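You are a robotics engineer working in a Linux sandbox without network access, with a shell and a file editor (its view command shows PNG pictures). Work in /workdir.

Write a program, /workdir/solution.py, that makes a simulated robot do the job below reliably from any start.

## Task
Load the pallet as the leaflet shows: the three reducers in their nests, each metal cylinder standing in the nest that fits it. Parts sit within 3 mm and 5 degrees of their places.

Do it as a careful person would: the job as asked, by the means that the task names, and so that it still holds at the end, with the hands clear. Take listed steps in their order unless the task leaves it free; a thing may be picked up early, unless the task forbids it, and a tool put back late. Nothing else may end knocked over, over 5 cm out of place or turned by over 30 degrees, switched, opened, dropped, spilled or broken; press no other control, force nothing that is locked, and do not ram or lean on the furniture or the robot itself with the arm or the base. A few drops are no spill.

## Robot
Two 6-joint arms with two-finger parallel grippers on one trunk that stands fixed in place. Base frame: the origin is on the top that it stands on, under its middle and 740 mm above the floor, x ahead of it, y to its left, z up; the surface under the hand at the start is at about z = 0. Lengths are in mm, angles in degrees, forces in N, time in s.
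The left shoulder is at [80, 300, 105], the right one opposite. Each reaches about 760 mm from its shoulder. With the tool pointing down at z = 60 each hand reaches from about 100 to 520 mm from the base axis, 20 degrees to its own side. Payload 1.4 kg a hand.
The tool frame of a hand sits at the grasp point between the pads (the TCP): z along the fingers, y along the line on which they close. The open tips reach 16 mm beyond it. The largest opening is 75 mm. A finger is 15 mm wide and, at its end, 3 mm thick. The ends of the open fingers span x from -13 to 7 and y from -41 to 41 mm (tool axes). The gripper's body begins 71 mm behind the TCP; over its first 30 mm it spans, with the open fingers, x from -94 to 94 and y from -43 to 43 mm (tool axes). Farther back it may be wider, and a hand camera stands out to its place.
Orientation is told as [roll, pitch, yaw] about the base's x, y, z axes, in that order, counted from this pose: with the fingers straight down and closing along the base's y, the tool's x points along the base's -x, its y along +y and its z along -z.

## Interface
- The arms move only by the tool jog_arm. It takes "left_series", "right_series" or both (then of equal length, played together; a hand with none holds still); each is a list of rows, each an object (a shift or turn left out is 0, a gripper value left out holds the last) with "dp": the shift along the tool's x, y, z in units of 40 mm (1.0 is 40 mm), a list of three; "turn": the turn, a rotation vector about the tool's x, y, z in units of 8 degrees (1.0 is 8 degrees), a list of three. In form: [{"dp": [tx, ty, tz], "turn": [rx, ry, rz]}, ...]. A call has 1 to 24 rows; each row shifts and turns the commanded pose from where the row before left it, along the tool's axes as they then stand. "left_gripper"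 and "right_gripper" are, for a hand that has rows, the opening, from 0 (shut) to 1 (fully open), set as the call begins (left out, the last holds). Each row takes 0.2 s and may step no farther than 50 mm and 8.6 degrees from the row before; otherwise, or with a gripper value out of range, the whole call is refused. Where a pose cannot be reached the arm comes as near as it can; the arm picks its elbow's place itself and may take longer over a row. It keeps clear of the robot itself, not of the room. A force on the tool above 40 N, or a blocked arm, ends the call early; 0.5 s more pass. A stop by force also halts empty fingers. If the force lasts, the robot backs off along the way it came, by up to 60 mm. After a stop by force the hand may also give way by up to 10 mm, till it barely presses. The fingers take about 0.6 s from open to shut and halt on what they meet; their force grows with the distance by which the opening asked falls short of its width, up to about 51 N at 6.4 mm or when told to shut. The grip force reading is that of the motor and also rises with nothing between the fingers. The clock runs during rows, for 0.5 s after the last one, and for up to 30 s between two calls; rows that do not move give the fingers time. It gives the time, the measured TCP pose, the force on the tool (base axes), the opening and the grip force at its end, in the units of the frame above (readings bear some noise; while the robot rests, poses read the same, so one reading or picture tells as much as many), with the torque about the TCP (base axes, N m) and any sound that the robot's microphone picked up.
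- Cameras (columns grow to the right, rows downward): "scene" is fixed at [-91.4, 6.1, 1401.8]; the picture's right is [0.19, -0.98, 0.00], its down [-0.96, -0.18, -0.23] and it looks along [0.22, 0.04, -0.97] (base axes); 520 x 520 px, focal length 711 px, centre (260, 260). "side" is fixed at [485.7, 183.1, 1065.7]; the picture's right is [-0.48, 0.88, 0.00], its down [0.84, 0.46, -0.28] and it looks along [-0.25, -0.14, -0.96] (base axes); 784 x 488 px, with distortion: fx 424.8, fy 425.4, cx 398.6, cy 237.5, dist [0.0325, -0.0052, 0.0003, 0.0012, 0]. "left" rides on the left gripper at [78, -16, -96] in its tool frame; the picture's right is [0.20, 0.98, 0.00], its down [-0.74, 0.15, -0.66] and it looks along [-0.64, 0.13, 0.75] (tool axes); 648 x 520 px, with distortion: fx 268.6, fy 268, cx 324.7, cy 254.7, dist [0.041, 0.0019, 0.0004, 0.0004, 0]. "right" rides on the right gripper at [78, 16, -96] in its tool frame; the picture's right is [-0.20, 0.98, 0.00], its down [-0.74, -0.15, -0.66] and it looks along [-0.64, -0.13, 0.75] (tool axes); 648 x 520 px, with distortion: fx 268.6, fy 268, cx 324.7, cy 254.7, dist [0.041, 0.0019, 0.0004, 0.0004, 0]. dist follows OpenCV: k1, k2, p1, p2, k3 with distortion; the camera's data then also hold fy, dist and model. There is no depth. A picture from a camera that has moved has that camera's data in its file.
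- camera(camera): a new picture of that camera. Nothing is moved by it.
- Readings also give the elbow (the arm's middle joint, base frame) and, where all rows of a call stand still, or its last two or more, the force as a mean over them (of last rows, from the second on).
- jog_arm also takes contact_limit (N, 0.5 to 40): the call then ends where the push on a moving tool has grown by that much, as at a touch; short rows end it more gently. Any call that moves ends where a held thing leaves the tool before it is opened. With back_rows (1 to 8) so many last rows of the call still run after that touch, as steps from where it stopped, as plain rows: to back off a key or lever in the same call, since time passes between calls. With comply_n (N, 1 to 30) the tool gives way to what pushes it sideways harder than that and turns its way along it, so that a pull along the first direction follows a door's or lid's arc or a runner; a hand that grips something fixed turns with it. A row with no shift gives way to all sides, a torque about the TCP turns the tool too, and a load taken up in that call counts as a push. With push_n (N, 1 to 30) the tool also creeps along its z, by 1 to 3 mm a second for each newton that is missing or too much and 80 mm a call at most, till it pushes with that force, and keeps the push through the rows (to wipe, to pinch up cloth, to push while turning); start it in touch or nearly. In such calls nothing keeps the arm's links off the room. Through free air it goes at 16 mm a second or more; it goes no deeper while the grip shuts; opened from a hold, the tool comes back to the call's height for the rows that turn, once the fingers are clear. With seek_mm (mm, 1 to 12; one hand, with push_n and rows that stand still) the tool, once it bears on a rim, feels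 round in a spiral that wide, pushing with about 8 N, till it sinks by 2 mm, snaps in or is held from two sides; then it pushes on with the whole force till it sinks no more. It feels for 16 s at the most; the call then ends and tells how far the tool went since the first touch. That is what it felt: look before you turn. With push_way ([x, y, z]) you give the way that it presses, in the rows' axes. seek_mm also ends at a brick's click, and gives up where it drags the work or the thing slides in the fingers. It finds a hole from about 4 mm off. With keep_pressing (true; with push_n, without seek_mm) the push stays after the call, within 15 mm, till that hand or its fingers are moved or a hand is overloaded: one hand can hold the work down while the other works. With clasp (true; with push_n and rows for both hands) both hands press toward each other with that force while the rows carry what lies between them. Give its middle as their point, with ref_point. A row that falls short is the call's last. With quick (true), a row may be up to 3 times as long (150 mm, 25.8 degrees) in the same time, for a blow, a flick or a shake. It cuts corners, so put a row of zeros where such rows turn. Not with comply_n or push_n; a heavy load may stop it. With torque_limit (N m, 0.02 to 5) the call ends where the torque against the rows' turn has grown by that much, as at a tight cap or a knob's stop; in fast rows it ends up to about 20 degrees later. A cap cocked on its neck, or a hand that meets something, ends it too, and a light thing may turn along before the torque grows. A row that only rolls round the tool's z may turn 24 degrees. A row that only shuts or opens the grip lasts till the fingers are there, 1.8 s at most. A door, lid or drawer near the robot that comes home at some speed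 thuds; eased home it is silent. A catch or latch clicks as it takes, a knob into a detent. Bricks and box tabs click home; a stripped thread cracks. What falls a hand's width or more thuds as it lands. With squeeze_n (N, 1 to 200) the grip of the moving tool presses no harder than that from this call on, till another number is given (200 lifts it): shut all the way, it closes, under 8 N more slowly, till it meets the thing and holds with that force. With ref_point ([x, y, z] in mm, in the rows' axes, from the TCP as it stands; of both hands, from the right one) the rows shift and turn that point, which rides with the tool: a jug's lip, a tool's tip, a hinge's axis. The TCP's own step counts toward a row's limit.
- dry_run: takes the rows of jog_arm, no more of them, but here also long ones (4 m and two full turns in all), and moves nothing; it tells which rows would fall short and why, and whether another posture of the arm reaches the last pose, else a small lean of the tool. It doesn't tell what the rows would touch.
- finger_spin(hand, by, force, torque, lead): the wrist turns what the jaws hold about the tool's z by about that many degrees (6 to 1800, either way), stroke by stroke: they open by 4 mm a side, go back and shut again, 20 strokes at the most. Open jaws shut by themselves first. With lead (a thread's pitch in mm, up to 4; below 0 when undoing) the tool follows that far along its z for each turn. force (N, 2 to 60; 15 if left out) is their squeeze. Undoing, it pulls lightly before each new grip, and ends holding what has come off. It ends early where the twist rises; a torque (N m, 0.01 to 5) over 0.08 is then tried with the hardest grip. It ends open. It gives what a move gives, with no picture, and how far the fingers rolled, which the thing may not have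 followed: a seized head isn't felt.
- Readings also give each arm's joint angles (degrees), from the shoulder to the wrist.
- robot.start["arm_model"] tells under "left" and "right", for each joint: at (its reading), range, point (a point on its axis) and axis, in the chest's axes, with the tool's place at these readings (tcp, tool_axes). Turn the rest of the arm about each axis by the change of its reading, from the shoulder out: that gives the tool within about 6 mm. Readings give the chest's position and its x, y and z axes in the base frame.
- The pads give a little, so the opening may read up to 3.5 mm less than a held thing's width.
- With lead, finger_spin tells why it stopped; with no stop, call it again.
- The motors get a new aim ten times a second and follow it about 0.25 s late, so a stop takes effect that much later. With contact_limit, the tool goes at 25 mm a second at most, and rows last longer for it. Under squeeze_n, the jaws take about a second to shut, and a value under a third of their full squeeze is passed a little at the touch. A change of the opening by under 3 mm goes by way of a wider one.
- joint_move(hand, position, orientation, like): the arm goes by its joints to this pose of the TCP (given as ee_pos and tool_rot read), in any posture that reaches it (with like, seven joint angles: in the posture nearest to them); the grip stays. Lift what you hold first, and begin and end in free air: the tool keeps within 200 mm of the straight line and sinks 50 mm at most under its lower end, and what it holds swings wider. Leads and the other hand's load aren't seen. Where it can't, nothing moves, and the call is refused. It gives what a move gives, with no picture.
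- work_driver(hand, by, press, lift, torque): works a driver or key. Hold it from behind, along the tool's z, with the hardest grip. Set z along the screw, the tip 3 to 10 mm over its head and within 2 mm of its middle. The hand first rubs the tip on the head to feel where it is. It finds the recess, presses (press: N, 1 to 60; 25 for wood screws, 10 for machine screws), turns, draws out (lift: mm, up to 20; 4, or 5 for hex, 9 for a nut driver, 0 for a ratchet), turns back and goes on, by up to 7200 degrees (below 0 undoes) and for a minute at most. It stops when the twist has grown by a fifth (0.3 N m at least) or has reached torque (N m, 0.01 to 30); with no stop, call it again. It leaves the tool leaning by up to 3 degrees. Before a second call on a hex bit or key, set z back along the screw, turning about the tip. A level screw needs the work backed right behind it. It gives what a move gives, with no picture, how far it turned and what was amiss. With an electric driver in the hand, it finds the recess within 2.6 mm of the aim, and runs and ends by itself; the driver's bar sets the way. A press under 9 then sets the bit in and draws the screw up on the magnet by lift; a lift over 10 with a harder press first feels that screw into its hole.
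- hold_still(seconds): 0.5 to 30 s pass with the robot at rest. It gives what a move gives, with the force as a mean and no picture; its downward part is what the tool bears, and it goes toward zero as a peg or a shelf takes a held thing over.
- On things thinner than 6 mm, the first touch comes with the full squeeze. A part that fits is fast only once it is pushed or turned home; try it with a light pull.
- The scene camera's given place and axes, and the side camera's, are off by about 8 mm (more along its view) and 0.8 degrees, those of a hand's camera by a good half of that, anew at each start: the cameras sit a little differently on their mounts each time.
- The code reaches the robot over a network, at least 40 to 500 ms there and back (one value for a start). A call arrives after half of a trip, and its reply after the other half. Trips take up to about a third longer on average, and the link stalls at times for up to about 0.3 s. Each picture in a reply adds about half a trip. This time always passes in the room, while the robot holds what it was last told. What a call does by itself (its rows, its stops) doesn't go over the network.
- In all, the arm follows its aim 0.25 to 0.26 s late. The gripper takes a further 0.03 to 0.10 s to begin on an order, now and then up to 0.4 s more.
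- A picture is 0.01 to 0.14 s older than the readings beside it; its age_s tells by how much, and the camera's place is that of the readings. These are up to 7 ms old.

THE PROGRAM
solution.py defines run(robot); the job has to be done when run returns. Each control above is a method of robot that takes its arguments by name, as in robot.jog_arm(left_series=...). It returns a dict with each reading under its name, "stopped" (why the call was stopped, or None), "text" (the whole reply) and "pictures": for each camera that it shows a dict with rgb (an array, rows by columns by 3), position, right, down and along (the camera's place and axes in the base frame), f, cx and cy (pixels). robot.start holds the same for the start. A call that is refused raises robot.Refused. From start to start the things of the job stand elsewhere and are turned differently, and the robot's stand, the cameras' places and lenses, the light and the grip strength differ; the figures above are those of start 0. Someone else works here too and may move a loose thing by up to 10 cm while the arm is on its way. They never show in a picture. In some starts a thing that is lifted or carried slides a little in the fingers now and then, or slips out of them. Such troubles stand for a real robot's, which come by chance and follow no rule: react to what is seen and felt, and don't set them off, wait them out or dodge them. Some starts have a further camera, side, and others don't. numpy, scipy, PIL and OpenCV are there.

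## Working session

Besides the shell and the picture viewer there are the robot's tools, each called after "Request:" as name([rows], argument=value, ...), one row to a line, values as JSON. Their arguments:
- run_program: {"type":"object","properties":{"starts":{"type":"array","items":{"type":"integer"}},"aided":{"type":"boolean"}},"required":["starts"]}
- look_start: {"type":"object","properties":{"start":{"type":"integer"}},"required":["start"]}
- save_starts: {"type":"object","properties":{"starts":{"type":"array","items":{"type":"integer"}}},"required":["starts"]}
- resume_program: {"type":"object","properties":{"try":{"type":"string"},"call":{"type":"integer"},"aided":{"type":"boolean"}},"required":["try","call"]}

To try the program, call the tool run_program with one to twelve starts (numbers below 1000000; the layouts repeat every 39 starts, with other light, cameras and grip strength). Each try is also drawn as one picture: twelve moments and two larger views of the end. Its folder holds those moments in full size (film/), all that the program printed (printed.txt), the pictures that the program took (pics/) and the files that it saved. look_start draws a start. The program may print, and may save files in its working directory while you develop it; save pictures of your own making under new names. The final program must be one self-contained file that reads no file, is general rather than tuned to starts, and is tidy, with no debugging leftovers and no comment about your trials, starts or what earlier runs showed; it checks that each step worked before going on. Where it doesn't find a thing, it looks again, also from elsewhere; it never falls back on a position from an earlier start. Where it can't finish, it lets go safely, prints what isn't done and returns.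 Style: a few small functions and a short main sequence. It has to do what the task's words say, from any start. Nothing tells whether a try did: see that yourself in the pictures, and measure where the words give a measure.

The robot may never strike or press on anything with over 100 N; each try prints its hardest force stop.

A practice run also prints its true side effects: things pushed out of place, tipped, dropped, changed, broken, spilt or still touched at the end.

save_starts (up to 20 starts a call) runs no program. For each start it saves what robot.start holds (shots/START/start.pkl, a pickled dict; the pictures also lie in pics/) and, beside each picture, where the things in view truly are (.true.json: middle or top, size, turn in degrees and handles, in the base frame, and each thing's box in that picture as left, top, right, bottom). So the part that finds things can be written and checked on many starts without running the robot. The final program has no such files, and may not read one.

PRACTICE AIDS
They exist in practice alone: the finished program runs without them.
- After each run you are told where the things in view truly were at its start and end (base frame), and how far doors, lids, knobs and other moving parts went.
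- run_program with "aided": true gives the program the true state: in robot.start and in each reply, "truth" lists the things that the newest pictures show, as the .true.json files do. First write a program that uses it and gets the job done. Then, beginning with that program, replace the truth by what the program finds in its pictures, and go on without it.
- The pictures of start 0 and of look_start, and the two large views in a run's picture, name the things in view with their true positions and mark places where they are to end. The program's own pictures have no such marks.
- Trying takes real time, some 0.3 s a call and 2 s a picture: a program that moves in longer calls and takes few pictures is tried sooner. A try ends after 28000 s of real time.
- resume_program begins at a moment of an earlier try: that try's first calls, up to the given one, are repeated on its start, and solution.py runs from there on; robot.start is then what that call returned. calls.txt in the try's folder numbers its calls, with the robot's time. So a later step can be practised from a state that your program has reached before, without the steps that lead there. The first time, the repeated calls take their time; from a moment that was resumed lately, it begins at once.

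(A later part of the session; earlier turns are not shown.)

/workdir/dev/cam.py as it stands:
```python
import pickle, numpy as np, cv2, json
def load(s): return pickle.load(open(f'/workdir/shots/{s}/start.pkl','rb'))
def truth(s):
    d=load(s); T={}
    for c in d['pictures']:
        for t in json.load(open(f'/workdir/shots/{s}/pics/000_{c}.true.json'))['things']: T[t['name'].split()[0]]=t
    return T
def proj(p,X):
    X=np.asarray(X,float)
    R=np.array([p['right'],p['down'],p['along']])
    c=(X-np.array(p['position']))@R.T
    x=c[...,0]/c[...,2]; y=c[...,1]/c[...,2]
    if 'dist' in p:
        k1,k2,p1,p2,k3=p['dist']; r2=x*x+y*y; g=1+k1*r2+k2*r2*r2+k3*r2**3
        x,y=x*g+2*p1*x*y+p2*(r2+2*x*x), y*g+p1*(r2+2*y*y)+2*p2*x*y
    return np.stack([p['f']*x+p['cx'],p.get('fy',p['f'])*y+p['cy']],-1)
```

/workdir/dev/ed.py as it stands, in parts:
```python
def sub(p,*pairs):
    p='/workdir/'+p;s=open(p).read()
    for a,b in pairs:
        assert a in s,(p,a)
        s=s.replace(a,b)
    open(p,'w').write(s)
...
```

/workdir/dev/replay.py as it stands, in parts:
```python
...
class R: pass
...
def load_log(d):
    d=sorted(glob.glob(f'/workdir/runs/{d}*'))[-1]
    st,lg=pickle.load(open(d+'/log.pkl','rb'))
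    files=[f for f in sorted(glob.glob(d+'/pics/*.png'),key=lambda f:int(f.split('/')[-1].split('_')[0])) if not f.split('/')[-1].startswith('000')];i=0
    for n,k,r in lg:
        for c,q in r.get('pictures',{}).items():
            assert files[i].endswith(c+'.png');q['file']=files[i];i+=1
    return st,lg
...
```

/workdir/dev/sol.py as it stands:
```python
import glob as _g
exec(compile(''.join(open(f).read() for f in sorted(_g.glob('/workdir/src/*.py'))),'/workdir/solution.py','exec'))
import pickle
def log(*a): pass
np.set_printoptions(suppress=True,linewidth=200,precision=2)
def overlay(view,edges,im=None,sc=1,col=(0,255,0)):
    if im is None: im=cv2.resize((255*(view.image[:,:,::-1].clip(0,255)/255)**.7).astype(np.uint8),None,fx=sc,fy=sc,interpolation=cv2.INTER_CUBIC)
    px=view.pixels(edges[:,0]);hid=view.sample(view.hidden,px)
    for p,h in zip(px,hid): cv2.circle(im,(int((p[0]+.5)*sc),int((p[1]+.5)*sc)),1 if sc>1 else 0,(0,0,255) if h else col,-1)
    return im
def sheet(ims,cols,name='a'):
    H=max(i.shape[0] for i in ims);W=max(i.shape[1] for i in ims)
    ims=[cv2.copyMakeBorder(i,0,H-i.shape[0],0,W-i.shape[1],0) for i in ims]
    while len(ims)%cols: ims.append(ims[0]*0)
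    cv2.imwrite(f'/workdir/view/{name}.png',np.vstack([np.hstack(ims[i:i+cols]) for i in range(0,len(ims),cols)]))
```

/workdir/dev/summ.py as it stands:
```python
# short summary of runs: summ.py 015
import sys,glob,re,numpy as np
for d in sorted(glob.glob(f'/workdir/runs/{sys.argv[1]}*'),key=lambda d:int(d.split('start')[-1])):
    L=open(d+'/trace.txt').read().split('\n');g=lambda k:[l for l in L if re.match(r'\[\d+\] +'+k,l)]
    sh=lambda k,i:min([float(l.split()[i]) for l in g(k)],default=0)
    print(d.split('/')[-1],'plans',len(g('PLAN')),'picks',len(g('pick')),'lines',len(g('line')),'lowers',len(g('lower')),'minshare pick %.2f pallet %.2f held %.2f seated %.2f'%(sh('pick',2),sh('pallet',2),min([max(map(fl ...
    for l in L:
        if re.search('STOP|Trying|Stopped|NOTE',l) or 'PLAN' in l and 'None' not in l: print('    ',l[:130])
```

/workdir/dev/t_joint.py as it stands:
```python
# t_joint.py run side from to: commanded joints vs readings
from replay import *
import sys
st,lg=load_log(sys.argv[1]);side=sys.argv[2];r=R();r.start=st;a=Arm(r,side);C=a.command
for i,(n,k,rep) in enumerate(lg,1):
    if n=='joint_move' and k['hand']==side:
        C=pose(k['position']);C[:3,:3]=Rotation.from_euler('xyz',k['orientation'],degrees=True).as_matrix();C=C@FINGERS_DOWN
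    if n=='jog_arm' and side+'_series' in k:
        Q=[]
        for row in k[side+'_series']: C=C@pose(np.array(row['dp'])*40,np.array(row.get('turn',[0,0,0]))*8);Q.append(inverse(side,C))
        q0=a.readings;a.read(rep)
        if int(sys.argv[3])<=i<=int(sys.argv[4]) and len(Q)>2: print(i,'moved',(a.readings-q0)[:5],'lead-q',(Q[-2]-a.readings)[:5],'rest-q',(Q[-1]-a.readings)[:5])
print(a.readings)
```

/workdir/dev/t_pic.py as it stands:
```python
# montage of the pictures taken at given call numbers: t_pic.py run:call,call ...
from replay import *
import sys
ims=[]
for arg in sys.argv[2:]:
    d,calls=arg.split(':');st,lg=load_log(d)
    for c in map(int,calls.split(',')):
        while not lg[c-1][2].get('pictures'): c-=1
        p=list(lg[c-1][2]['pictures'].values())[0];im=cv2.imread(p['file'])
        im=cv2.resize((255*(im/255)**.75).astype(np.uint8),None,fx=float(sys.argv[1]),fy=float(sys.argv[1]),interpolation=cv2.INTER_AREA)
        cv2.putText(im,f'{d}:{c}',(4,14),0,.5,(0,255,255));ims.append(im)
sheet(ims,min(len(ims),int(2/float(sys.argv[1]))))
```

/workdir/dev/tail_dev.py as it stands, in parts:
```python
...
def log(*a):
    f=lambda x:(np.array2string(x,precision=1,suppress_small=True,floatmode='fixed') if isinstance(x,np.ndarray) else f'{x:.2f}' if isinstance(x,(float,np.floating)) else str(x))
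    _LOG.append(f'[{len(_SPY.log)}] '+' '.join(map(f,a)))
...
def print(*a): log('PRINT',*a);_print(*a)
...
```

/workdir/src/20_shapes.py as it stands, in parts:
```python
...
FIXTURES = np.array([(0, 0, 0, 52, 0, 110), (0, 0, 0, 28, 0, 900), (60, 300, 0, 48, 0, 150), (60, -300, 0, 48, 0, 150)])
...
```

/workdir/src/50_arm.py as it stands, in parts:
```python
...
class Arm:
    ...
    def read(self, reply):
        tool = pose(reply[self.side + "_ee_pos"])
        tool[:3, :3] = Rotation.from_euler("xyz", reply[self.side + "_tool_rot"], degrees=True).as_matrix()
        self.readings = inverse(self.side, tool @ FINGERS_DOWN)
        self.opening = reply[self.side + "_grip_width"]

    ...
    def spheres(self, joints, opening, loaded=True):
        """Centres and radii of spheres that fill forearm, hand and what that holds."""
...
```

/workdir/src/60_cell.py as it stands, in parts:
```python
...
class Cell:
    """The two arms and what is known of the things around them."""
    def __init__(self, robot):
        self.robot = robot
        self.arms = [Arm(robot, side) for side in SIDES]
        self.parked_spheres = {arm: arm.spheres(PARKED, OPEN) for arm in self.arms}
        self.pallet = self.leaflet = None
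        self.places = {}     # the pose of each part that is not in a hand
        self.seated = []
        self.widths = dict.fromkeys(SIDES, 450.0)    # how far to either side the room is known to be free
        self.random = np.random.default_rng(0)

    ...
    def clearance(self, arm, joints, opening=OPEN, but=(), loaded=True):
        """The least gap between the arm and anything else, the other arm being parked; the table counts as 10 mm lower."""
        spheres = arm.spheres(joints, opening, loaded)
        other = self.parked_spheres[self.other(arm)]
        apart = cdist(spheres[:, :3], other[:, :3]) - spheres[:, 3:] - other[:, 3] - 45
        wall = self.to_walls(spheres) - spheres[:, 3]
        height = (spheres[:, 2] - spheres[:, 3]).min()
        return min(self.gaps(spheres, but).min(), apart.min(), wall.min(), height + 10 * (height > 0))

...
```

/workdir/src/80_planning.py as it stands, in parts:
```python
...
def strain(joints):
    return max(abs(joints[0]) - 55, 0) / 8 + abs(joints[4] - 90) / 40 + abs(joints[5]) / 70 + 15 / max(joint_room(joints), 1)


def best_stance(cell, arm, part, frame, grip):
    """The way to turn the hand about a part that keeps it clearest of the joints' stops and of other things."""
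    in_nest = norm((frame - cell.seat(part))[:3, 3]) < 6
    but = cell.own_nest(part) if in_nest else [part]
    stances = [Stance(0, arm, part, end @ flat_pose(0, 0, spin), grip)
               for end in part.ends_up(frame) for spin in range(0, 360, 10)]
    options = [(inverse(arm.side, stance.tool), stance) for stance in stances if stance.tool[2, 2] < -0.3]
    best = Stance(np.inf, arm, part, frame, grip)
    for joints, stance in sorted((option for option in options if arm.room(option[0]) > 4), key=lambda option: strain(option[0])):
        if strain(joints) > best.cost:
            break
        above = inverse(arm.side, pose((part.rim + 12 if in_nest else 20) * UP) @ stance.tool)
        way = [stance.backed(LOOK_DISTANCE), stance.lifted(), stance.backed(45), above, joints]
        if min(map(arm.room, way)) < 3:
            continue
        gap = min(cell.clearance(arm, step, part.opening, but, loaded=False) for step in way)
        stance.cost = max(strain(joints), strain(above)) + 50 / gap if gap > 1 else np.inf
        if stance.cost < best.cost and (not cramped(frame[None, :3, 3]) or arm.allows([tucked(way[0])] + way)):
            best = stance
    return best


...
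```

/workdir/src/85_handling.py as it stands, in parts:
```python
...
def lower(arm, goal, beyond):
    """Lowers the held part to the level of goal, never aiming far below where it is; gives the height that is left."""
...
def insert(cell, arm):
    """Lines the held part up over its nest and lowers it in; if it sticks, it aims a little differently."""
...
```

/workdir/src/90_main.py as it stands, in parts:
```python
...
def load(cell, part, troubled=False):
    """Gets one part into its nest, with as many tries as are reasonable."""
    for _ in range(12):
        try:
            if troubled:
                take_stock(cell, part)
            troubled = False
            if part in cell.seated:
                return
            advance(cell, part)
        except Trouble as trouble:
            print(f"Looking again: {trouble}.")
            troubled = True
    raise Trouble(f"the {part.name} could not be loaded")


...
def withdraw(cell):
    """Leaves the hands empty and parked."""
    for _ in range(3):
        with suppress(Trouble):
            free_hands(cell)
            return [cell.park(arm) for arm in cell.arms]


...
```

```bash
cd /workdir && python3 - <<'E'
import sys;sys.path.insert(0,'/workdir/dev')
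from ed import *
sub('src/60_cell.py',('height + 10 * (height > 0))','height + 5 * (height > 2))'),('; the table counts as 10 mm lower."""','; the table may be a little nearer."""'),
('''        self.seated = []
''','''        self.seated = []
        self.setbacks = 0    # troubles with the part in hand; the more, the more the grips are varied
'''))
sub('src/80_planning.py',('''        stance.cost = max(strain(joints), strain(above)) + 50 / gap if gap > 1 else np.inf
''','''        stance.cost = max(strain(joints), strain(above)) + 50 / gap if gap > 1 else np.inf
        stance.cost += cell.random.uniform(0, cell.setbacks)
'''))
sub('src/90_main.py',('''    for _ in range(12):
        try:''','''    cell.setbacks = 0
    for _ in range(12):
        try:'''),('''            troubled = True
''','''            troubled, cell.setbacks = True, cell.setbacks + 1
'''),('''        except Trouble as trouble:
            print(f"Looking''','''        except (Trouble, cell.robot.Refused) as trouble:
            print(f"Looking'''),('''    except Trouble as trouble:
        print(f"Stopped''','''    except (Trouble, robot.Refused) as trouble:
        print(f"Stopped'''),('with suppress(Trouble):','with suppress(Trouble, cell.robot.Refused):'))
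E
sh dev/build.sh
```

```text
(no output)
```

Request:
run_program(starts=[10,6,12,13,14,15,16,17], aided=true)

```text
start 10: the program ran to its end; ended at 745 s after 656 calls; force stops 0; side effects: none; picture: runs/017_start10/film.png
truly, at the start (base frame, mm): loading pallet middle [195.0, 57.0, 16.0], turned -86.0 degrees; blue reducer middle [455.0, 225.0, 16.0], turned 155.0 degrees; red reducer middle [278.0, 559.0, 16.0], turned -146.0 degrees; green reducer middle [336.0, 377.0, 16.0], turned -45.0 degrees; steel cylinder middle [482.0, -179.0, 29.0], turned -6.0 degrees; copper cylinder middle [423.0, 7.0, 38.0], turned -24.0 degrees; aluminium cylinder middle [408.0, -185.0, 35.0], turned -9.0 degrees; brass cylinder middle [371.0, 166.0, 33.0], turned 146.0 degrees; leaflet middle [646.0, 219.0, 133.0], turned -94.0 degrees
truly, at the end (base frame, mm): loading pallet middle [195.0, 57.0, 16.0], turned -86.0 degrees; blue reducer middle [196.0, 173.0, 30.0], turned 94.0 degrees; red reducer middle [201.0, 91.0, 30.0], turned 109.0 degrees; green reducer middle [212.0, -72.0, 30.0], turned -129.0 degrees; steel cylinder middle [196.0, 173.0, 43.0], turned 100.0 degrees; copper cylinder middle [201.0, 90.0, 52.0], turned -39.0 degrees; aluminium cylinder middle [206.0, 9.0, 49.0], turned 46.0 degrees; brass cylinder middle [212.0, -73.0, 47.0], turned 57.0 degrees
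Looking again: the steel cylinder is no longer where it was seen.
Looking again: the brass cylinder slipped out of the fingers.
Stopped: the right arm was stopped short of its goal.
The pallet is loaded.

start 6: the program ran to its end; ended at 749 s after 424 calls; force stops 0; side effects: none; picture: runs/017_start6/film.png
truly, at the start (base frame, mm): loading pallet middle [291.0, 145.0, 16.0], turned -95.0 degrees; blue reducer middle [464.0, 190.0, 16.0], turned -163.0 degrees; red reducer middle [451.0, 304.0, 16.0], turned 111.0 degrees; green reducer middle [181.0, 483.0, 16.0], turned 18.0 degrees; steel cylinder middle [471.0, 8.0, 29.0], turned 97.0 degrees; copper cylinder middle [160.0, -224.0, 38.0], turned 148.0 degrees; aluminium cylinder middle [437.0, -193.0, 35.0], turned 5.0 degrees; brass cylinder middle [434.0, -84.0, 33.0], turned -89.0 degrees; leaflet middle [643.0, 190.0, 133.0], turned -89.0 degrees
truly, at the end (base frame, mm): loading pallet middle [291.0, 145.0, 16.0], turned -95.0 degrees; blue reducer middle [309.0, 259.0, 30.0], turned 171.0 degrees; red reducer middle [302.0, 177.0, 30.0], turned 39.0 degrees; green reducer middle [288.0, 13.0, 30.0], turned -95.0 degrees; steel cylinder middle [309.0, 259.0, 43.0], turned 113.0 degrees; copper cylinder middle [303.0, 177.0, 52.0], turned -125.0 degrees; aluminium cylinder middle [295.0, 96.0, 49.0], turned 60.0 degrees; brass cylinder middle [288.0, 13.0, 47.0], turned -42.0 degrees
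Looking again: the blue reducer is no longer where it was seen.
Looking again: the red reducer slipped out of the fingers.
The pallet is loaded.

start 12: the program ran to its end; ended at 501 s after 326 calls; force stops 0; side effects: none; picture: runs/017_start12/film.png
truly, at the start (base frame, mm): loading pallet middle [291.0, -101.0, 16.0], turned -88.0 degrees; blue reducer middle [185.0, 288.0, 16.0], turned -160.0 degrees; red reducer middle [360.0, 352.0, 16.0], turned -93.0 degrees; green reducer middle [161.0, 112.0, 16.0], turned 95.0 degrees; steel cylinder middle [310.0, -346.0, 29.0], turned -75.0 degrees; copper cylinder middle [470.0, -303.0, 38.0], turned -172.0 degrees; aluminium cylinder middle [441.0, -120.0, 35.0], turned 43.0 degrees; brass cylinder middle [142.0, -555.0, 33.0], turned 178.0 degrees; leaflet middle [620.0, -156.0, 133.0], turned -85.0 degrees
truly, at the end (base frame, mm): loading pallet middle [291.0, -101.0, 16.0], turned -88.0 degrees; blue reducer middle [296.0, 15.0, 30.0], turned 112.0 degrees; red reducer middle [298.0, -68.0, 30.0], turned -161.0 degrees; green reducer middle [302.0, -231.0, 30.0], turned 57.0 degrees; steel cylinder middle [296.0, 15.0, 43.0], turned 6.0 degrees; copper cylinder middle [299.0, -67.0, 52.0], turned -121.0 degrees; aluminium cylinder middle [300.0, -149.0, 49.0], turned 84.0 degrees; brass cylinder middle [302.0, -232.0, 47.0], turned -91.0 degrees
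The pallet is loaded.

start 13: the program ran to its end; ended at 580 s after 324 calls; force stops 0; side effects: none; picture: runs/017_start13/film.png
truly, at the start (base frame, mm): loading pallet middle [195.0, 4.0, 16.0], turned 97.0 degrees; blue reducer middle [383.0, 61.0, 16.0], turned 27.0 degrees; red reducer middle [391.0, 384.0, 16.0], turned -167.0 degrees; green reducer middle [232.0, 524.0, 16.0], turned 150.0 degrees; steel cylinder middle [493.0, 2.0, 29.0], turned -44.0 degrees; copper cylinder middle [399.0, -135.0, 38.0], turned 124.0 degrees; aluminium cylinder middle [397.0, -64.0, 35.0], turned -153.0 degrees; brass cylinder middle [380.0, -327.0, 33.0], turned -84.0 degrees; leaflet middle [652.0, 111.0, 133.0], turned -92.0 degrees
truly, at the end (base frame, mm): loading pallet middle [195.0, 4.0, 16.0], turned 97.0 degrees; blue reducer middle [202.0, -112.0, 30.0], turned 33.0 degrees; red reducer middle [191.0, -30.0, 30.0], turned 109.0 degrees; green reducer middle [171.0, 133.0, 30.0], turned 57.0 degrees; steel cylinder middle [493.0, 2.0, 29.0], turned -44.0 degrees; copper cylinder middle [399.0, -135.0, 38.0], turned 124.0 degrees; aluminium cylinder middle [397.0, -64.0, 35.0], turned -153.0 degrees; brass cylinder middle [380.0, -327.0, 33.0], turned -84.0 degrees
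Looking again: no arm can take the steel cylinder to its nest.
Looking again: the fingers did not close on the steel cylinder.
Looking again: the steel cylinder is no longer where it was seen.
Looking again: the steel cylinder is no longer where it was seen.
Looking again: the left arm was stopped short of its goal.
Looking again: the left arm was stopped short of its goal.
Looking again: the left arm was stopped short of its goal.
Looking again: the left arm was stopped short of its goal.
Looking again: the left arm was stopped short of its goal.
Looking again: the left arm was stopped short of its goal.
Looking again: the left arm was stopped short of its goal.
Looking again: the left arm was stopped short of its goal.
Stopped: the steel cylinder could not be loaded.
Not done: steel cylinder, copper cylinder, aluminium cylinder, brass cylinder

start 14: the program ran to its end; ended at 916 s after 453 calls; force stops 0; side effects: none; picture: runs/017_start14/film.png
truly, at the start (base frame, mm): loading pallet middle [245.0, 38.0, 16.0], turned -101.0 degrees; blue reducer middle [494.0, 66.0, 16.0], turned -100.0 degrees; red reducer middle [451.0, 302.0, 16.0], turned -142.0 degrees; green reducer middle [367.0, 538.0, 16.0], turned 102.0 degrees; steel cylinder middle [418.0, -5.0, 29.0], turned -177.0 degrees; copper cylinder middle [453.0, -62.0, 38.0], turned 46.0 degrees; aluminium cylinder middle [452.0, -368.0, 35.0], turned 79.0 degrees; brass cylinder middle [530.0, -222.0, 33.0], turned -100.0 degrees; leaflet middle [666.0, 54.0, 133.0], turned -93.0 degrees
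truly, at the end (base frame, mm): loading pallet middle [245.0, 38.0, 16.0], turned -101.0 degrees; blue reducer middle [275.0, 149.0, 30.0], turned -133.0 degrees; red reducer middle [259.0, 69.0, 30.0], turned 154.0 degrees; green reducer middle [227.0, -91.0, 30.0], turned -8.0 degrees; steel cylinder middle [276.0, 149.0, 43.0], turned 171.0 degrees; copper cylinder middle [259.0, 69.0, 52.0], turned 157.0 degrees; aluminium cylinder middle [243.0, -11.0, 49.0], turned -121.0 degrees; brass cylinder middle [228.0, -91.0, 47.0], turned -43.0 degrees
Looking again: the copper cylinder slipped out of the fingers.
Looking again: the aluminium cylinder slipped out of the fingers.
The pallet is loaded.

start 15: the program ran to its end; ended at 745 s after 315 calls; force stops 0; side effects: none; picture: runs/017_start15/film.png
truly, at the start (base frame, mm): loading pallet middle [271.0, -31.0, 16.0], turned 170.0 degrees; blue reducer middle [482.0, 251.0, 16.0], turned -43.0 degrees; red reducer middle [377.0, 202.0, 16.0], turned -1.0 degrees; green reducer middle [232.0, 196.0, 16.0], turned 167.0 degrees; steel cylinder middle [187.0, -412.0, 29.0], turned 95.0 degrees; copper cylinder middle [481.0, -338.0, 38.0], turned 119.0 degrees; aluminium cylinder middle [276.0, -211.0, 35.0], turned -121.0 degrees; brass cylinder middle [361.0, -416.0, 33.0], turned 84.0 degrees; leaflet middle [638.0, -84.0, 133.0], turned -96.0 degrees
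truly, at the end (base frame, mm): loading pallet middle [271.0, -31.0, 16.0], turned 170.0 degrees; blue reducer middle [383.0, -60.0, 30.0], turned -81.0 degrees; red reducer middle [365.0, 171.0, 16.0], turned -112.0 degrees; green reducer middle [232.0, 196.0, 16.0], turned 167.0 degrees; steel cylinder middle [187.0, -412.0, 29.0], turned 95.0 degrees; copper cylinder middle [481.0, -338.0, 38.0], turned 119.0 degrees; aluminium cylinder middle [276.0, -211.0, 35.0], turned -121.0 degrees; brass cylinder middle [361.0, -416.0, 33.0], turned 84.0 degrees
Looking again: the red reducer is no longer where it was seen.
Looking again: the red reducer slipped out of the fingers.
Looking again: the red reducer is no longer where it was seen.
Looking again: the red reducer is no longer where it was seen.
Looking again: the red reducer is no longer where it was seen.
Looking again: the red reducer is no longer where it was seen.
Looking again: the red reducer is no longer where it was seen.
Looking again: the red reducer is no longer where it was seen.
Looking again: the red reducer is no longer where it was seen.
Looking again: the red reducer is no longer where it was seen.
Looking again: the red reducer is no longer where it was seen.
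Looking again: the red reducer is no longer where it was seen.
Stopped: the red reducer could not be loaded.
Not done: red reducer, green reducer, steel cylinder, copper cylinder, aluminium cylinder, brass cylinder

start 16: the program ran to its end; ended at 473 s after 280 calls; force stops 0; side effects: none; picture: runs/017_start16/film.png
truly, at the start (base frame, mm): loading pallet middle [213.0, 44.0, 16.0], turned -110.0 degrees; blue reducer middle [385.0, 410.0, 16.0], turned -43.0 degrees; red reducer middle [328.0, 302.0, 16.0], turned 131.0 degrees; green reducer middle [441.0, 155.0, 16.0], turned 66.0 degrees; steel cylinder middle [527.0, -329.0, 29.0], turned -113.0 degrees; copper cylinder middle [343.0, -271.0, 38.0], turned 180.0 degrees; aluminium cylinder middle [456.0, 32.0, 35.0], turned 17.0 degrees; brass cylinder middle [492.0, -265.0, 33.0], turned -152.0 degrees; leaflet middle [619.0, 91.0, 133.0], turned -93.0 degrees
truly, at the end (base frame, mm): loading pallet middle [213.0, 44.0, 16.0], turned -110.0 degrees; blue reducer middle [262.0, 149.0, 30.0], turned -133.0 degrees; red reducer middle [233.0, 72.0, 30.0], turned 60.0 degrees; green reducer middle [175.0, -81.0, 30.0], turned 17.0 degrees; steel cylinder middle [263.0, 149.0, 43.0], turned -14.0 degrees; copper cylinder middle [233.0, 72.0, 52.0], turned -121.0 degrees; aluminium cylinder middle [204.0, -5.0, 49.0], turned -32.0 degrees; brass cylinder middle [176.0, -82.0, 47.0], turned -104.0 degrees
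Stopped: the right arm was stopped short of its goal.
The pallet is loaded.

start 17: the program ran to its end; ended at 698 s after 421 calls; force stops 0; side effects: none; picture: runs/017_start17/film.png
truly, at the start (base frame, mm): loading pallet middle [324.0, 113.0, 16.0], turned -90.0 degrees; blue reducer middle [263.0, 380.0, 16.0], turned 64.0 degrees; red reducer middle [387.0, 463.0, 16.0], turned 147.0 degrees; green reducer middle [170.0, 282.0, 16.0], turned -173.0 degrees; steel cylinder middle [337.0, -151.0, 29.0], turned -16.0 degrees; copper cylinder middle [187.0, -239.0, 38.0], turned -161.0 degrees; aluminium cylinder middle [443.0, -1.0, 35.0], turned 150.0 degrees; brass cylinder middle [247.0, -357.0, 33.0], turned -109.0 degrees; leaflet middle [640.0, 37.0, 133.0], turned -93.0 degrees
truly, at the end (base frame, mm): loading pallet middle [324.0, 113.0, 16.0], turned -90.0 degrees; blue reducer middle [332.0, 228.0, 30.0], turned -6.0 degrees; red reducer middle [332.0, 147.0, 30.0], turned 73.0 degrees; green reducer middle [333.0, -18.0, 30.0], turned -154.0 degrees; steel cylinder middle [333.0, 228.0, 43.0], turned 24.0 degrees; copper cylinder middle [333.0, 147.0, 52.0], turned 159.0 degrees; aluminium cylinder middle [332.0, 65.0, 49.0], turned 169.0 degrees; brass cylinder middle [332.0, -18.0, 47.0], turned 21.0 degrees
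Looking again: the red reducer is no longer where it was seen.
The pallet is loaded.
```

```bash
cd /workdir && python3 dev/summ.py 017 | cut -c1-130 | grep -v PRINT; echo; grep -E "standing|locate|PLAN|spot|PRINT|grip" runs/017_start13/trace.txt | head -44 | cut -c1-120; echo;  sed -n '/slipped/,$p' runs/017_start15/trace.txt | head -24 | cut -c1-120
```

```text
017_start6 plans 10 picks 34 lines 31 lowers 28 minshare pick 0.09 pallet 0.83 held 0.75 seated 0.84
     [110] STOP 218.30 stopped in row 7 (left hand): the held thing left the tool; the commanded pose is now the measured one
     [239] PLAN copper cylinder right 4.64 4.00 [ 280.0 -130.0    0.0    0.0]
017_start10 plans 10 picks 34 lines 32 lowers 21 minshare pick 0.24 pallet 0.74 held 0.60 seated 0.53
     [349] PLAN steel cylinder right 2.59 18.00 [340.0  30.0   0.0   0.0]
     [565] STOP 577.00 stopped in row 8 (left hand): the held thing left the tool; the commanded pose is now the measured one
     [583] PLAN brass cylinder left 13.27 60.00 [440.0 -10.0   0.0   0.0]
017_start12 plans 7 picks 23 lines 31 lowers 17 minshare pick 0.55 pallet 0.76 held 0.60 seated 0.77
017_start13 plans 6 picks 18 lines 10 lowers 6 minshare pick 0.25 pallet 0.77 held 0.62 seated 0.73
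017_start14 plans 12 picks 43 lines 24 lowers 24 minshare pick 0.83 pallet 0.82 held 0.77 seated 0.86
     [183] STOP 336.10 stopped in row 1 (right hand): the held thing left the tool; the commanded pose is now the measured one
     [201] PLAN copper cylinder right 33.04 -88.00 [ 392.2 -225.5   12.5   90.0]
     [244] PLAN copper cylinder right 12.10 60.00 [440.0  30.0   0.0   0.0]
     [315] STOP 633.10 stopped in row 13 (right hand): the held thing left the tool; the commanded pose is now the measured one
     [334] PLAN aluminium cylinder right 8.25 -52.00 [ 360.0 -290.0    0.0    0.0]
017_start15 plans 13 picks 19 lines 4 lowers 2 minshare pick 0.07 pallet 0.80 held 0.68 seated 0.95
     [112] STOP 243.50 stopped in row 6 (left hand): the held thing left the tool; the commanded pose is now the measured one
017_start16 plans 7 picks 21 lines 28 lowers 17 minshare pick 0.53 pallet 0.78 held 0.66 seated 0.79
017_start17 plans 9 picks 28 lines 34 lowers 20 minshare pick 0.09 pallet 0.77 held 0.64 seated 0.64
     [231] PLAN copper cylinder right 4.09 18.00 [ 380.0 -230.0    0.0    0.0]

[48] standing blue reducer 0.80 [385.0  60.0   0.0]
[48] standing red reducer 0.70 [395.0 385.0   0.0]
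[48] standing green reducer 0.69 [235.0 535.0   0.0]
[48] standing brass cylinder 0.64 [ 380.0 -330.0    0.0]
[48] standing copper cylinder 0.57 [ 405.0 -140.0    0.0]
[48] standing aluminium cylinder 0.74 [400.0 -65.0   0.0]
[48] standing steel cylinder 0.38 [495.0   0.0   0.0]
[56] locate 0.50 [ 401.5 -111.3   29.4] [0.9 0.5 0.1]
[56] PLAN blue reducer right 2.83 18.00 None
[60] spot 0.83 [ 2.0 -6.0  0.0]
[73] grip 56.90 58
[90] PLAN red reducer left 2.44 18.00 None
[94] spot 0.85 [-2.0  0.0  0.0]
[101] grip 56.90 58
[115] PLAN green reducer left 2.40 18.00 None
[119] spot 0.81 [ 0.0 -8.0  0.0]
[125] grip 56.40 58
[144] PRINT Looking again: no arm can take the steel cylinder to its nest.
[162] locate 0.30 [ 362.2 -138.4   22.7] [0.5 0.9 0.0]
[185] locate 0.66 [205.8  67.2  63.5] [0.1 0.3 1.0]
[194] locate 0.53 [172.6  50.9  22.3] [0.6 0.2 0.8]
[241] PLAN steel cylinder left 6.58 25.00 None
[245] spot 0.44 [-18.0  -8.0   0.0]
[256] grip 0.00 40
[256] PRINT Looking again: the fingers did not close on the steel cylinder.
[272] locate 0.60 [196.4  54.0  25.0] [-0.6  0.3  0.7]
[272] PLAN steel cylinder left 12.98 18.00 None
[276] spot 0.36 [ 4.0 -4.0  0.0]
[281] PRINT Looking again: the steel cylinder is no longer where it was seen.
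[298] locate 0.50 [187.9  32.4  22.4] [-0.4  0.5  0.7]
[298] PLAN steel cylinder left 10.00 18.00 None
[301] spot 0.19 [ 8.0 12.0  0.0]
[301] PRINT Looking again: the steel cylinder is no longer where it was seen.
[304] PRINT Looking again: the left arm was stopped short of its goal.
[306] PRINT Looking again: the left arm was stopped short of its goal.
[308] PRINT Looking again: the left arm was stopped short of its goal.
[310] PRINT Looking again: the left arm was stopped short of its goal.
[312] PRINT Looking again: the left arm was stopped short of its goal.
[314] PRINT Looking again: the left arm was stopped short of its goal.
[316] PRINT Looking again: the left arm was stopped short of its goal.
[318] PRINT Looking again: the left arm was stopped short of its goal.
[318] PRINT Stopped: the steel cylinder could not be loaded.
[324] PRINT Not done: steel cylinder, copper cylinder, aluminium cylinder, brass cylinder

[113] PRINT Looking again: the red reducer slipped out of the fingers.
[121] pallet 0.92 423 [ 1.5  4.3 -0.1] [-0.1 -0.2  0.3]
[121] pallet 0.95 386 [-0.5  5.1  0.5] [-0.2 -0.1  0.0]
[131] locate 0.67 [354.3 187.6  -6.0] [0.2 0.1 1.0]
[131] PLAN red reducer left 2.35 18.00 None
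[134] spot 0.59 [0.0 0.0 0.0]
[134] pick 0.27 [359.4 185.6   0.8] 0.00
[134] PRINT Looking again: the red reducer is no longer where it was seen.
[141] pallet 0.94 444 [-1.7 -0.8 -0.2] [ 0.1 -0.0 -0.1]
[141] pallet 0.91 286 [ 2.2 -0.7  0.2] [-0.1 -0.2  0.2]
[150] locate 0.66 [356.8 186.9  -1.5] [0.1 0.0 1.0]
[150] PLAN red reducer left 3.77 11.00 None
[153] spot 0.65 [-4.0  0.0  0.0]
[153] pick 0.18 [354.9 185.0   3.3] 0.00
[153] PRINT Looking again: the red reducer is no longer where it was seen.
[160] pallet 0.91 430 [-0.6 -4.2  0.6] [-0.6  0.1 -0.2]
[160] pallet 0.90 333 [ 3.6  0.3 -0.7] [-0.1 -0.1  0.4]
[169] locate 0.62 [357.6 188.4  -3.9] [ 0.1 -0.0  1.0]
[169] PLAN red reducer left 3.09 18.00 None
[172] spot 0.62 [ 2.0 -2.0  0.0]
[172] pick 0.26 [363.6 184.0  -3.4] 0.00
[172] PRINT Looking again: the red reducer is no longer where it was seen.
[179] pallet 0.91 436 [1.7 2.4 0.7] [-0.2 -0.1  0.2]
[179] pallet 0.93 440 [3.5 1.9 0.1] [-0.2 -0.1  0.6]
```

View /workdir/runs/017_start13/film.png

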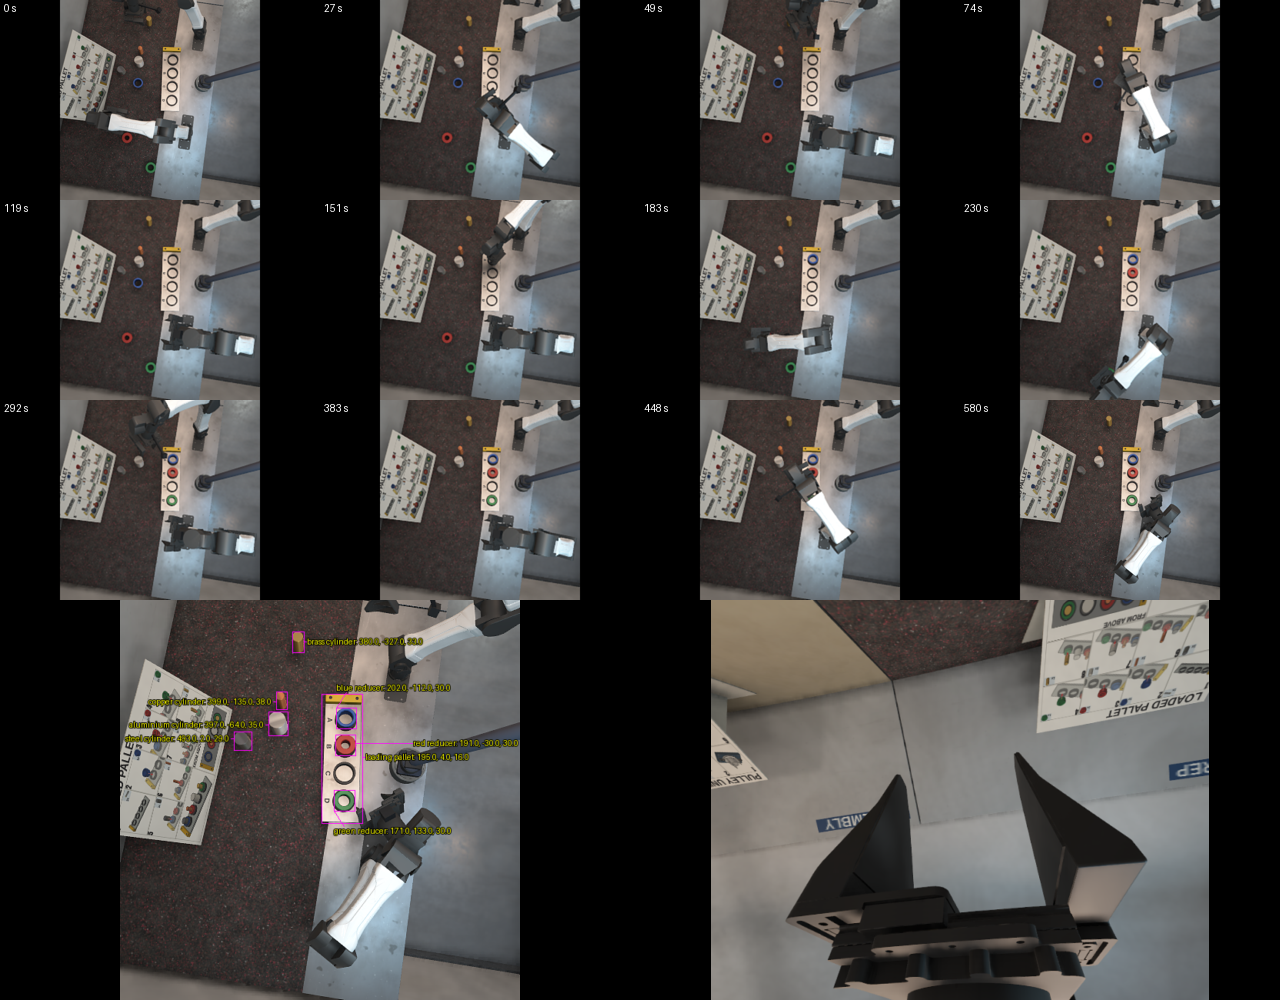

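```bash
cd /workdir/dev && OMP_NUM_THREADS=1 python3 - <<'E'
from replay import *
import re
for d in ('017_start13','017_start10','017_start16'):
    st,lg=load_log(d);c=0;r=R();r.start=st;cell=Cell(r)
    for i,(n,k,rep) in enumerate(lg,1):
        if n!='dry_run' and 'out of reach' in rep['text']:
            side='left' if 'left_series' in k else 'right';a=cell.arms[side=='right'];a.read(rep)
            S=a.spheres(a.joints,a.opening);g=[(np.maximum(np.hypot(S[:,0]-x,S[:,1]-y)-rad,S[:,2]-top)-S[:,3]) for x,y,_,rad,_,top in FIXTURES]
            print(d,i,len(k[side+'_series']),[l for l in rep['text'].split('\n') if 'out of reach' in l][0][40:],a.readings.round(),rep[side+'_ee_pos'],[(round(x.min()),int(x.argmin())) for x in g]);c+=1
            if c>2:break
E
tail -5 ../runs/017_start16/trace.txt; python3 t_pic.py 0.8 017_start15:134,153 017_start13:60,245 2>&1 | tail -3
```

```text
017_start13 303 4 r as the arm can: row 1 (row 1: the arm would meet the robot's body; short by 6.0 mm and 1.0 degrees) [116. -63. 151.  57. 140.  48.] [100.7, 141.9, 111.1] [(75, 106), (95, 134), (10, 182), (358, 183)]
017_start13 305 4 r as the arm can: row 1 (row 1: the arm would meet the robot's body; short by 9.0 mm and 1.0 degrees) [116. -63. 151.  57. 140.  48.] [101.2, 142.2, 110.9] [(75, 106), (95, 134), (10, 182), (359, 183)]
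017_start13 307 4 r as the arm can: row 1 (row 1: the arm would meet the robot's body; short by 10.0 mm and 1.0 degrees) [116. -63. 151.  57. 140.  48.] [100.8, 142.1, 111.0] [(75, 106), (95, 134), (10, 182), (359, 183)]
017_start10 638 1 ar as the arm can: row 1 (row 1: the arm can't take that pose from this posture; short by 0.0 mm and 3.0 degrees) [ 52.  -3. 120.  52.  80. -31.] [217.3, -89.4, 68.2] [(126, 148), (150, 148), (286, 150), (105, 7)]
017_start10 650 21 ar as the arm can: row 19 (row 19: joint 4 at its end (1 is at the shoulder); short by 4.0 mm and 1.0 degrees) [ 27. -39.  85.  85. 110.  15.] [201.4, -280.4, 335.5] [(204, 7), (222, 6), (478, 6), (109, 0)]
017_start16 271 1 ar as the arm can: row 1 (row 1: the arm can't take that pose from this posture; short by 0.0 mm and 3.0 degrees) [ 60. -11. 126.  49.  90.   0.] [179.2, -91.0, 69.1] [(98, 64), (122, 64), (276, 150), (71, 7)]
017_start16 275 17 ar as the arm can: row 15 (row 15: joint 4 at its end (1 is at the shoulder); short by 9.0 mm and 2.0 degrees) [ 28. -38.  84.  86. 112.  14.] [204.9, -283.3, 340.9] [(210, 7), (220, 6), (475, 6), (113, 0)]
[270]    lower -4 [-0.8  0.3  2.5]
[273] pallet 0.88 178 [ 0.6 -0.2 -0.3] [-0.1 -0.2  0.2]
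[273] seated brass cylinder 0.94 51 [0.5 0.1 1.6]
[276] PRINT Stopped: the right arm was stopped short of its goal.
[280] PRINT The pallet is loaded.
```

View /workdir/view/a.png

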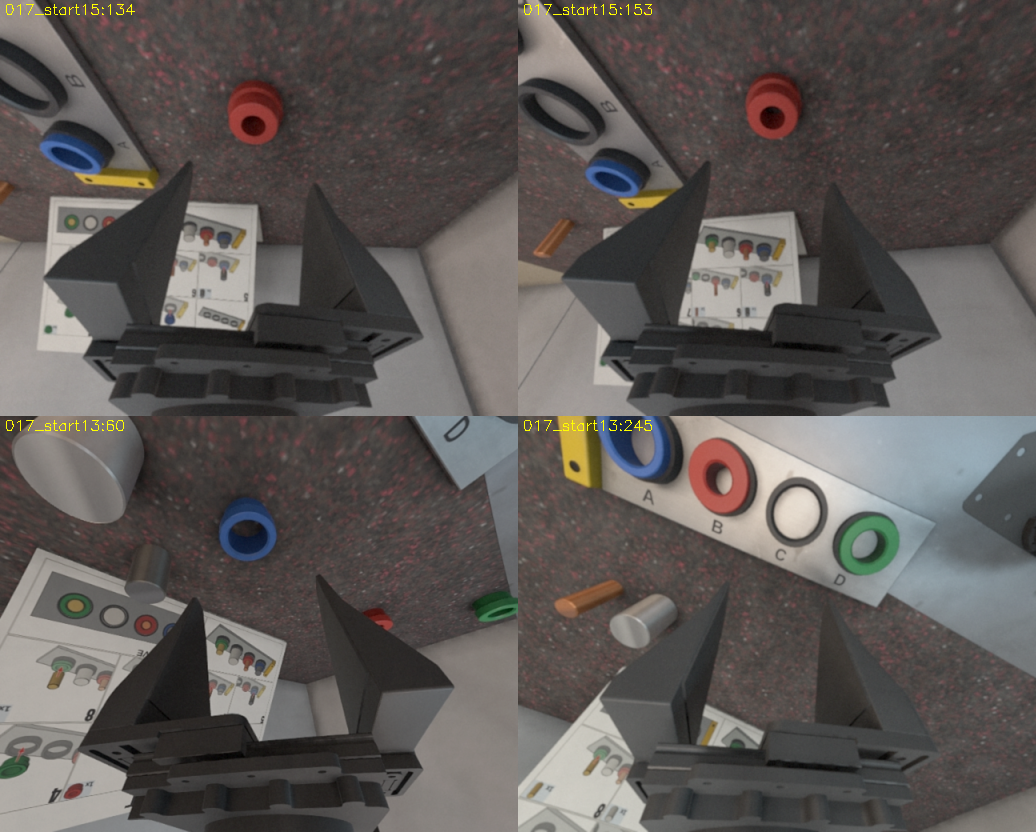

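```bash
cd /workdir/dev && export OMP_NUM_THREADS=1; python3 t_joint.py 017_start16 right 255 280 | cut -c1-200; python3 - <<'E'
from replay import *
import glob,collections
st,lg=load_log('017_start16')
for i in (270,271,272):print(i,lg[i-1][1] if i==271 else '',[l for l in lg[i-1][2]['text'].split('\n') if not l.startswith(('left','chest'))])
C=collections.Counter()
for d in sorted(glob.glob('/workdir/runs/01[3-7]*')):
    st,lg=pickle.load(open(d+'/log.pkl','rb'))
    for i,(n,k,rep) in enumerate(lg,1):
        if n!='dry_run':
            for l in rep['text'].split('\n'):
                if not l.startswith(('left_','right_','chest','time','taken')) and 'joints allow' not in l and 'start13' not in d and 'held thing' not in l: print(d[-11:],i,n,len(k.get('left_series',k.get('right_series',[]))),l[-110:])
E
```

```text
270  ['time: 458.6', 'right_ee_pos: [179.7, -90.8, 69.2]', 'right_tool_rot: [0.2, -15.7, 60.0]', 'right_ft_force: [-1.9, 1.1, -0.2]', 'right_wrist_torque: [-0.02, -0.02, -0.03]', 'right_grip_width: 31.6', 'right_grip_force: 56.8', 'right_joint angles: [60.1, -10.5, 0.0, 126.2, 48.6, 89.8, 0.1]', 'right_elbow: [46.2, -324.9, 365.0]', "right joints allow a turn about the tool's z of: [120.0, -120.0]"]
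271 {'right_gripper': 0.72, 'right_series': [{'dp': [0, 0, 0]}]} ['time: 460.1', 'right_ee_pos: [179.2, -91.0, 69.1]', 'right_tool_rot: [0.2, -15.6, 60.1]', 'right_ft_force: [0.1, -0.3, 0.0]', 'right_mean force: [-0.3, 0.04, 0.12]', 'right_wrist_torque: [0.01, 0.01, -0.02]', 'right_grip_width: 53.6', 'right_grip_force: 0.2', 'right_joint angles: [60.2, -10.5, 0.0, 126.2, 48.7, 89.8, 0.1]', 'right_elbow: [46.2, -324.2, 365.0]', "right hand out of reach, approached as far as the arm can: row 1 (row 1: the arm can't take that pose from this posture; short by 0.0 mm and 3.0 degrees)", "right joints allow a turn about the tool's z of: [120.0, -120.0]"]
272  ['time: 461.9', 'right_ee_pos: [177.3, -97.8, 112.7]', 'right_tool_rot: [0.2, -12.9, 59.8]', 'right_ft_force: [0.5, -0.6, 0.0]', 'right_wrist_torque: [0.02, -0.05, -0.06]', 'right_grip_width: 53.6', 'right_grip_force: 0.1', 'right_joint angles: [59.8, -10.7, 0.0, 116.2, 61.6, 89.8, -0.1]', 'right_elbow: [45.0, -325.2, 363.9]', "right joints allow a turn about the tool's z of: [120.0, -120.0]"]Traceback (most recent call last):
  File "/workdir/dev/t_joint.py", line 10, in <module>
    for row in k[side+'_series']: C=C@pose(np.array(row['dp'])*40,np.array(row.get('turn',[0,0,0]))*8);Q.append(inverse(side,C))
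                                    ~^~~~~~~~~~~~~~~~~~~~~~~~~~~~~~~~~~~~~~~~~~~~~~~~~~~~~~~~~~~~~~~~~
ValueError: matmul: Input operand 1 has a mismatch in its core dimension 0, with gufunc signature (n?,k),(k,m?)->(n?,m?) (size 4 is different from 6)
Traceback (most recent call last):
  File "<stdin>", line 10, in <module>
KeyError: 'text'
```

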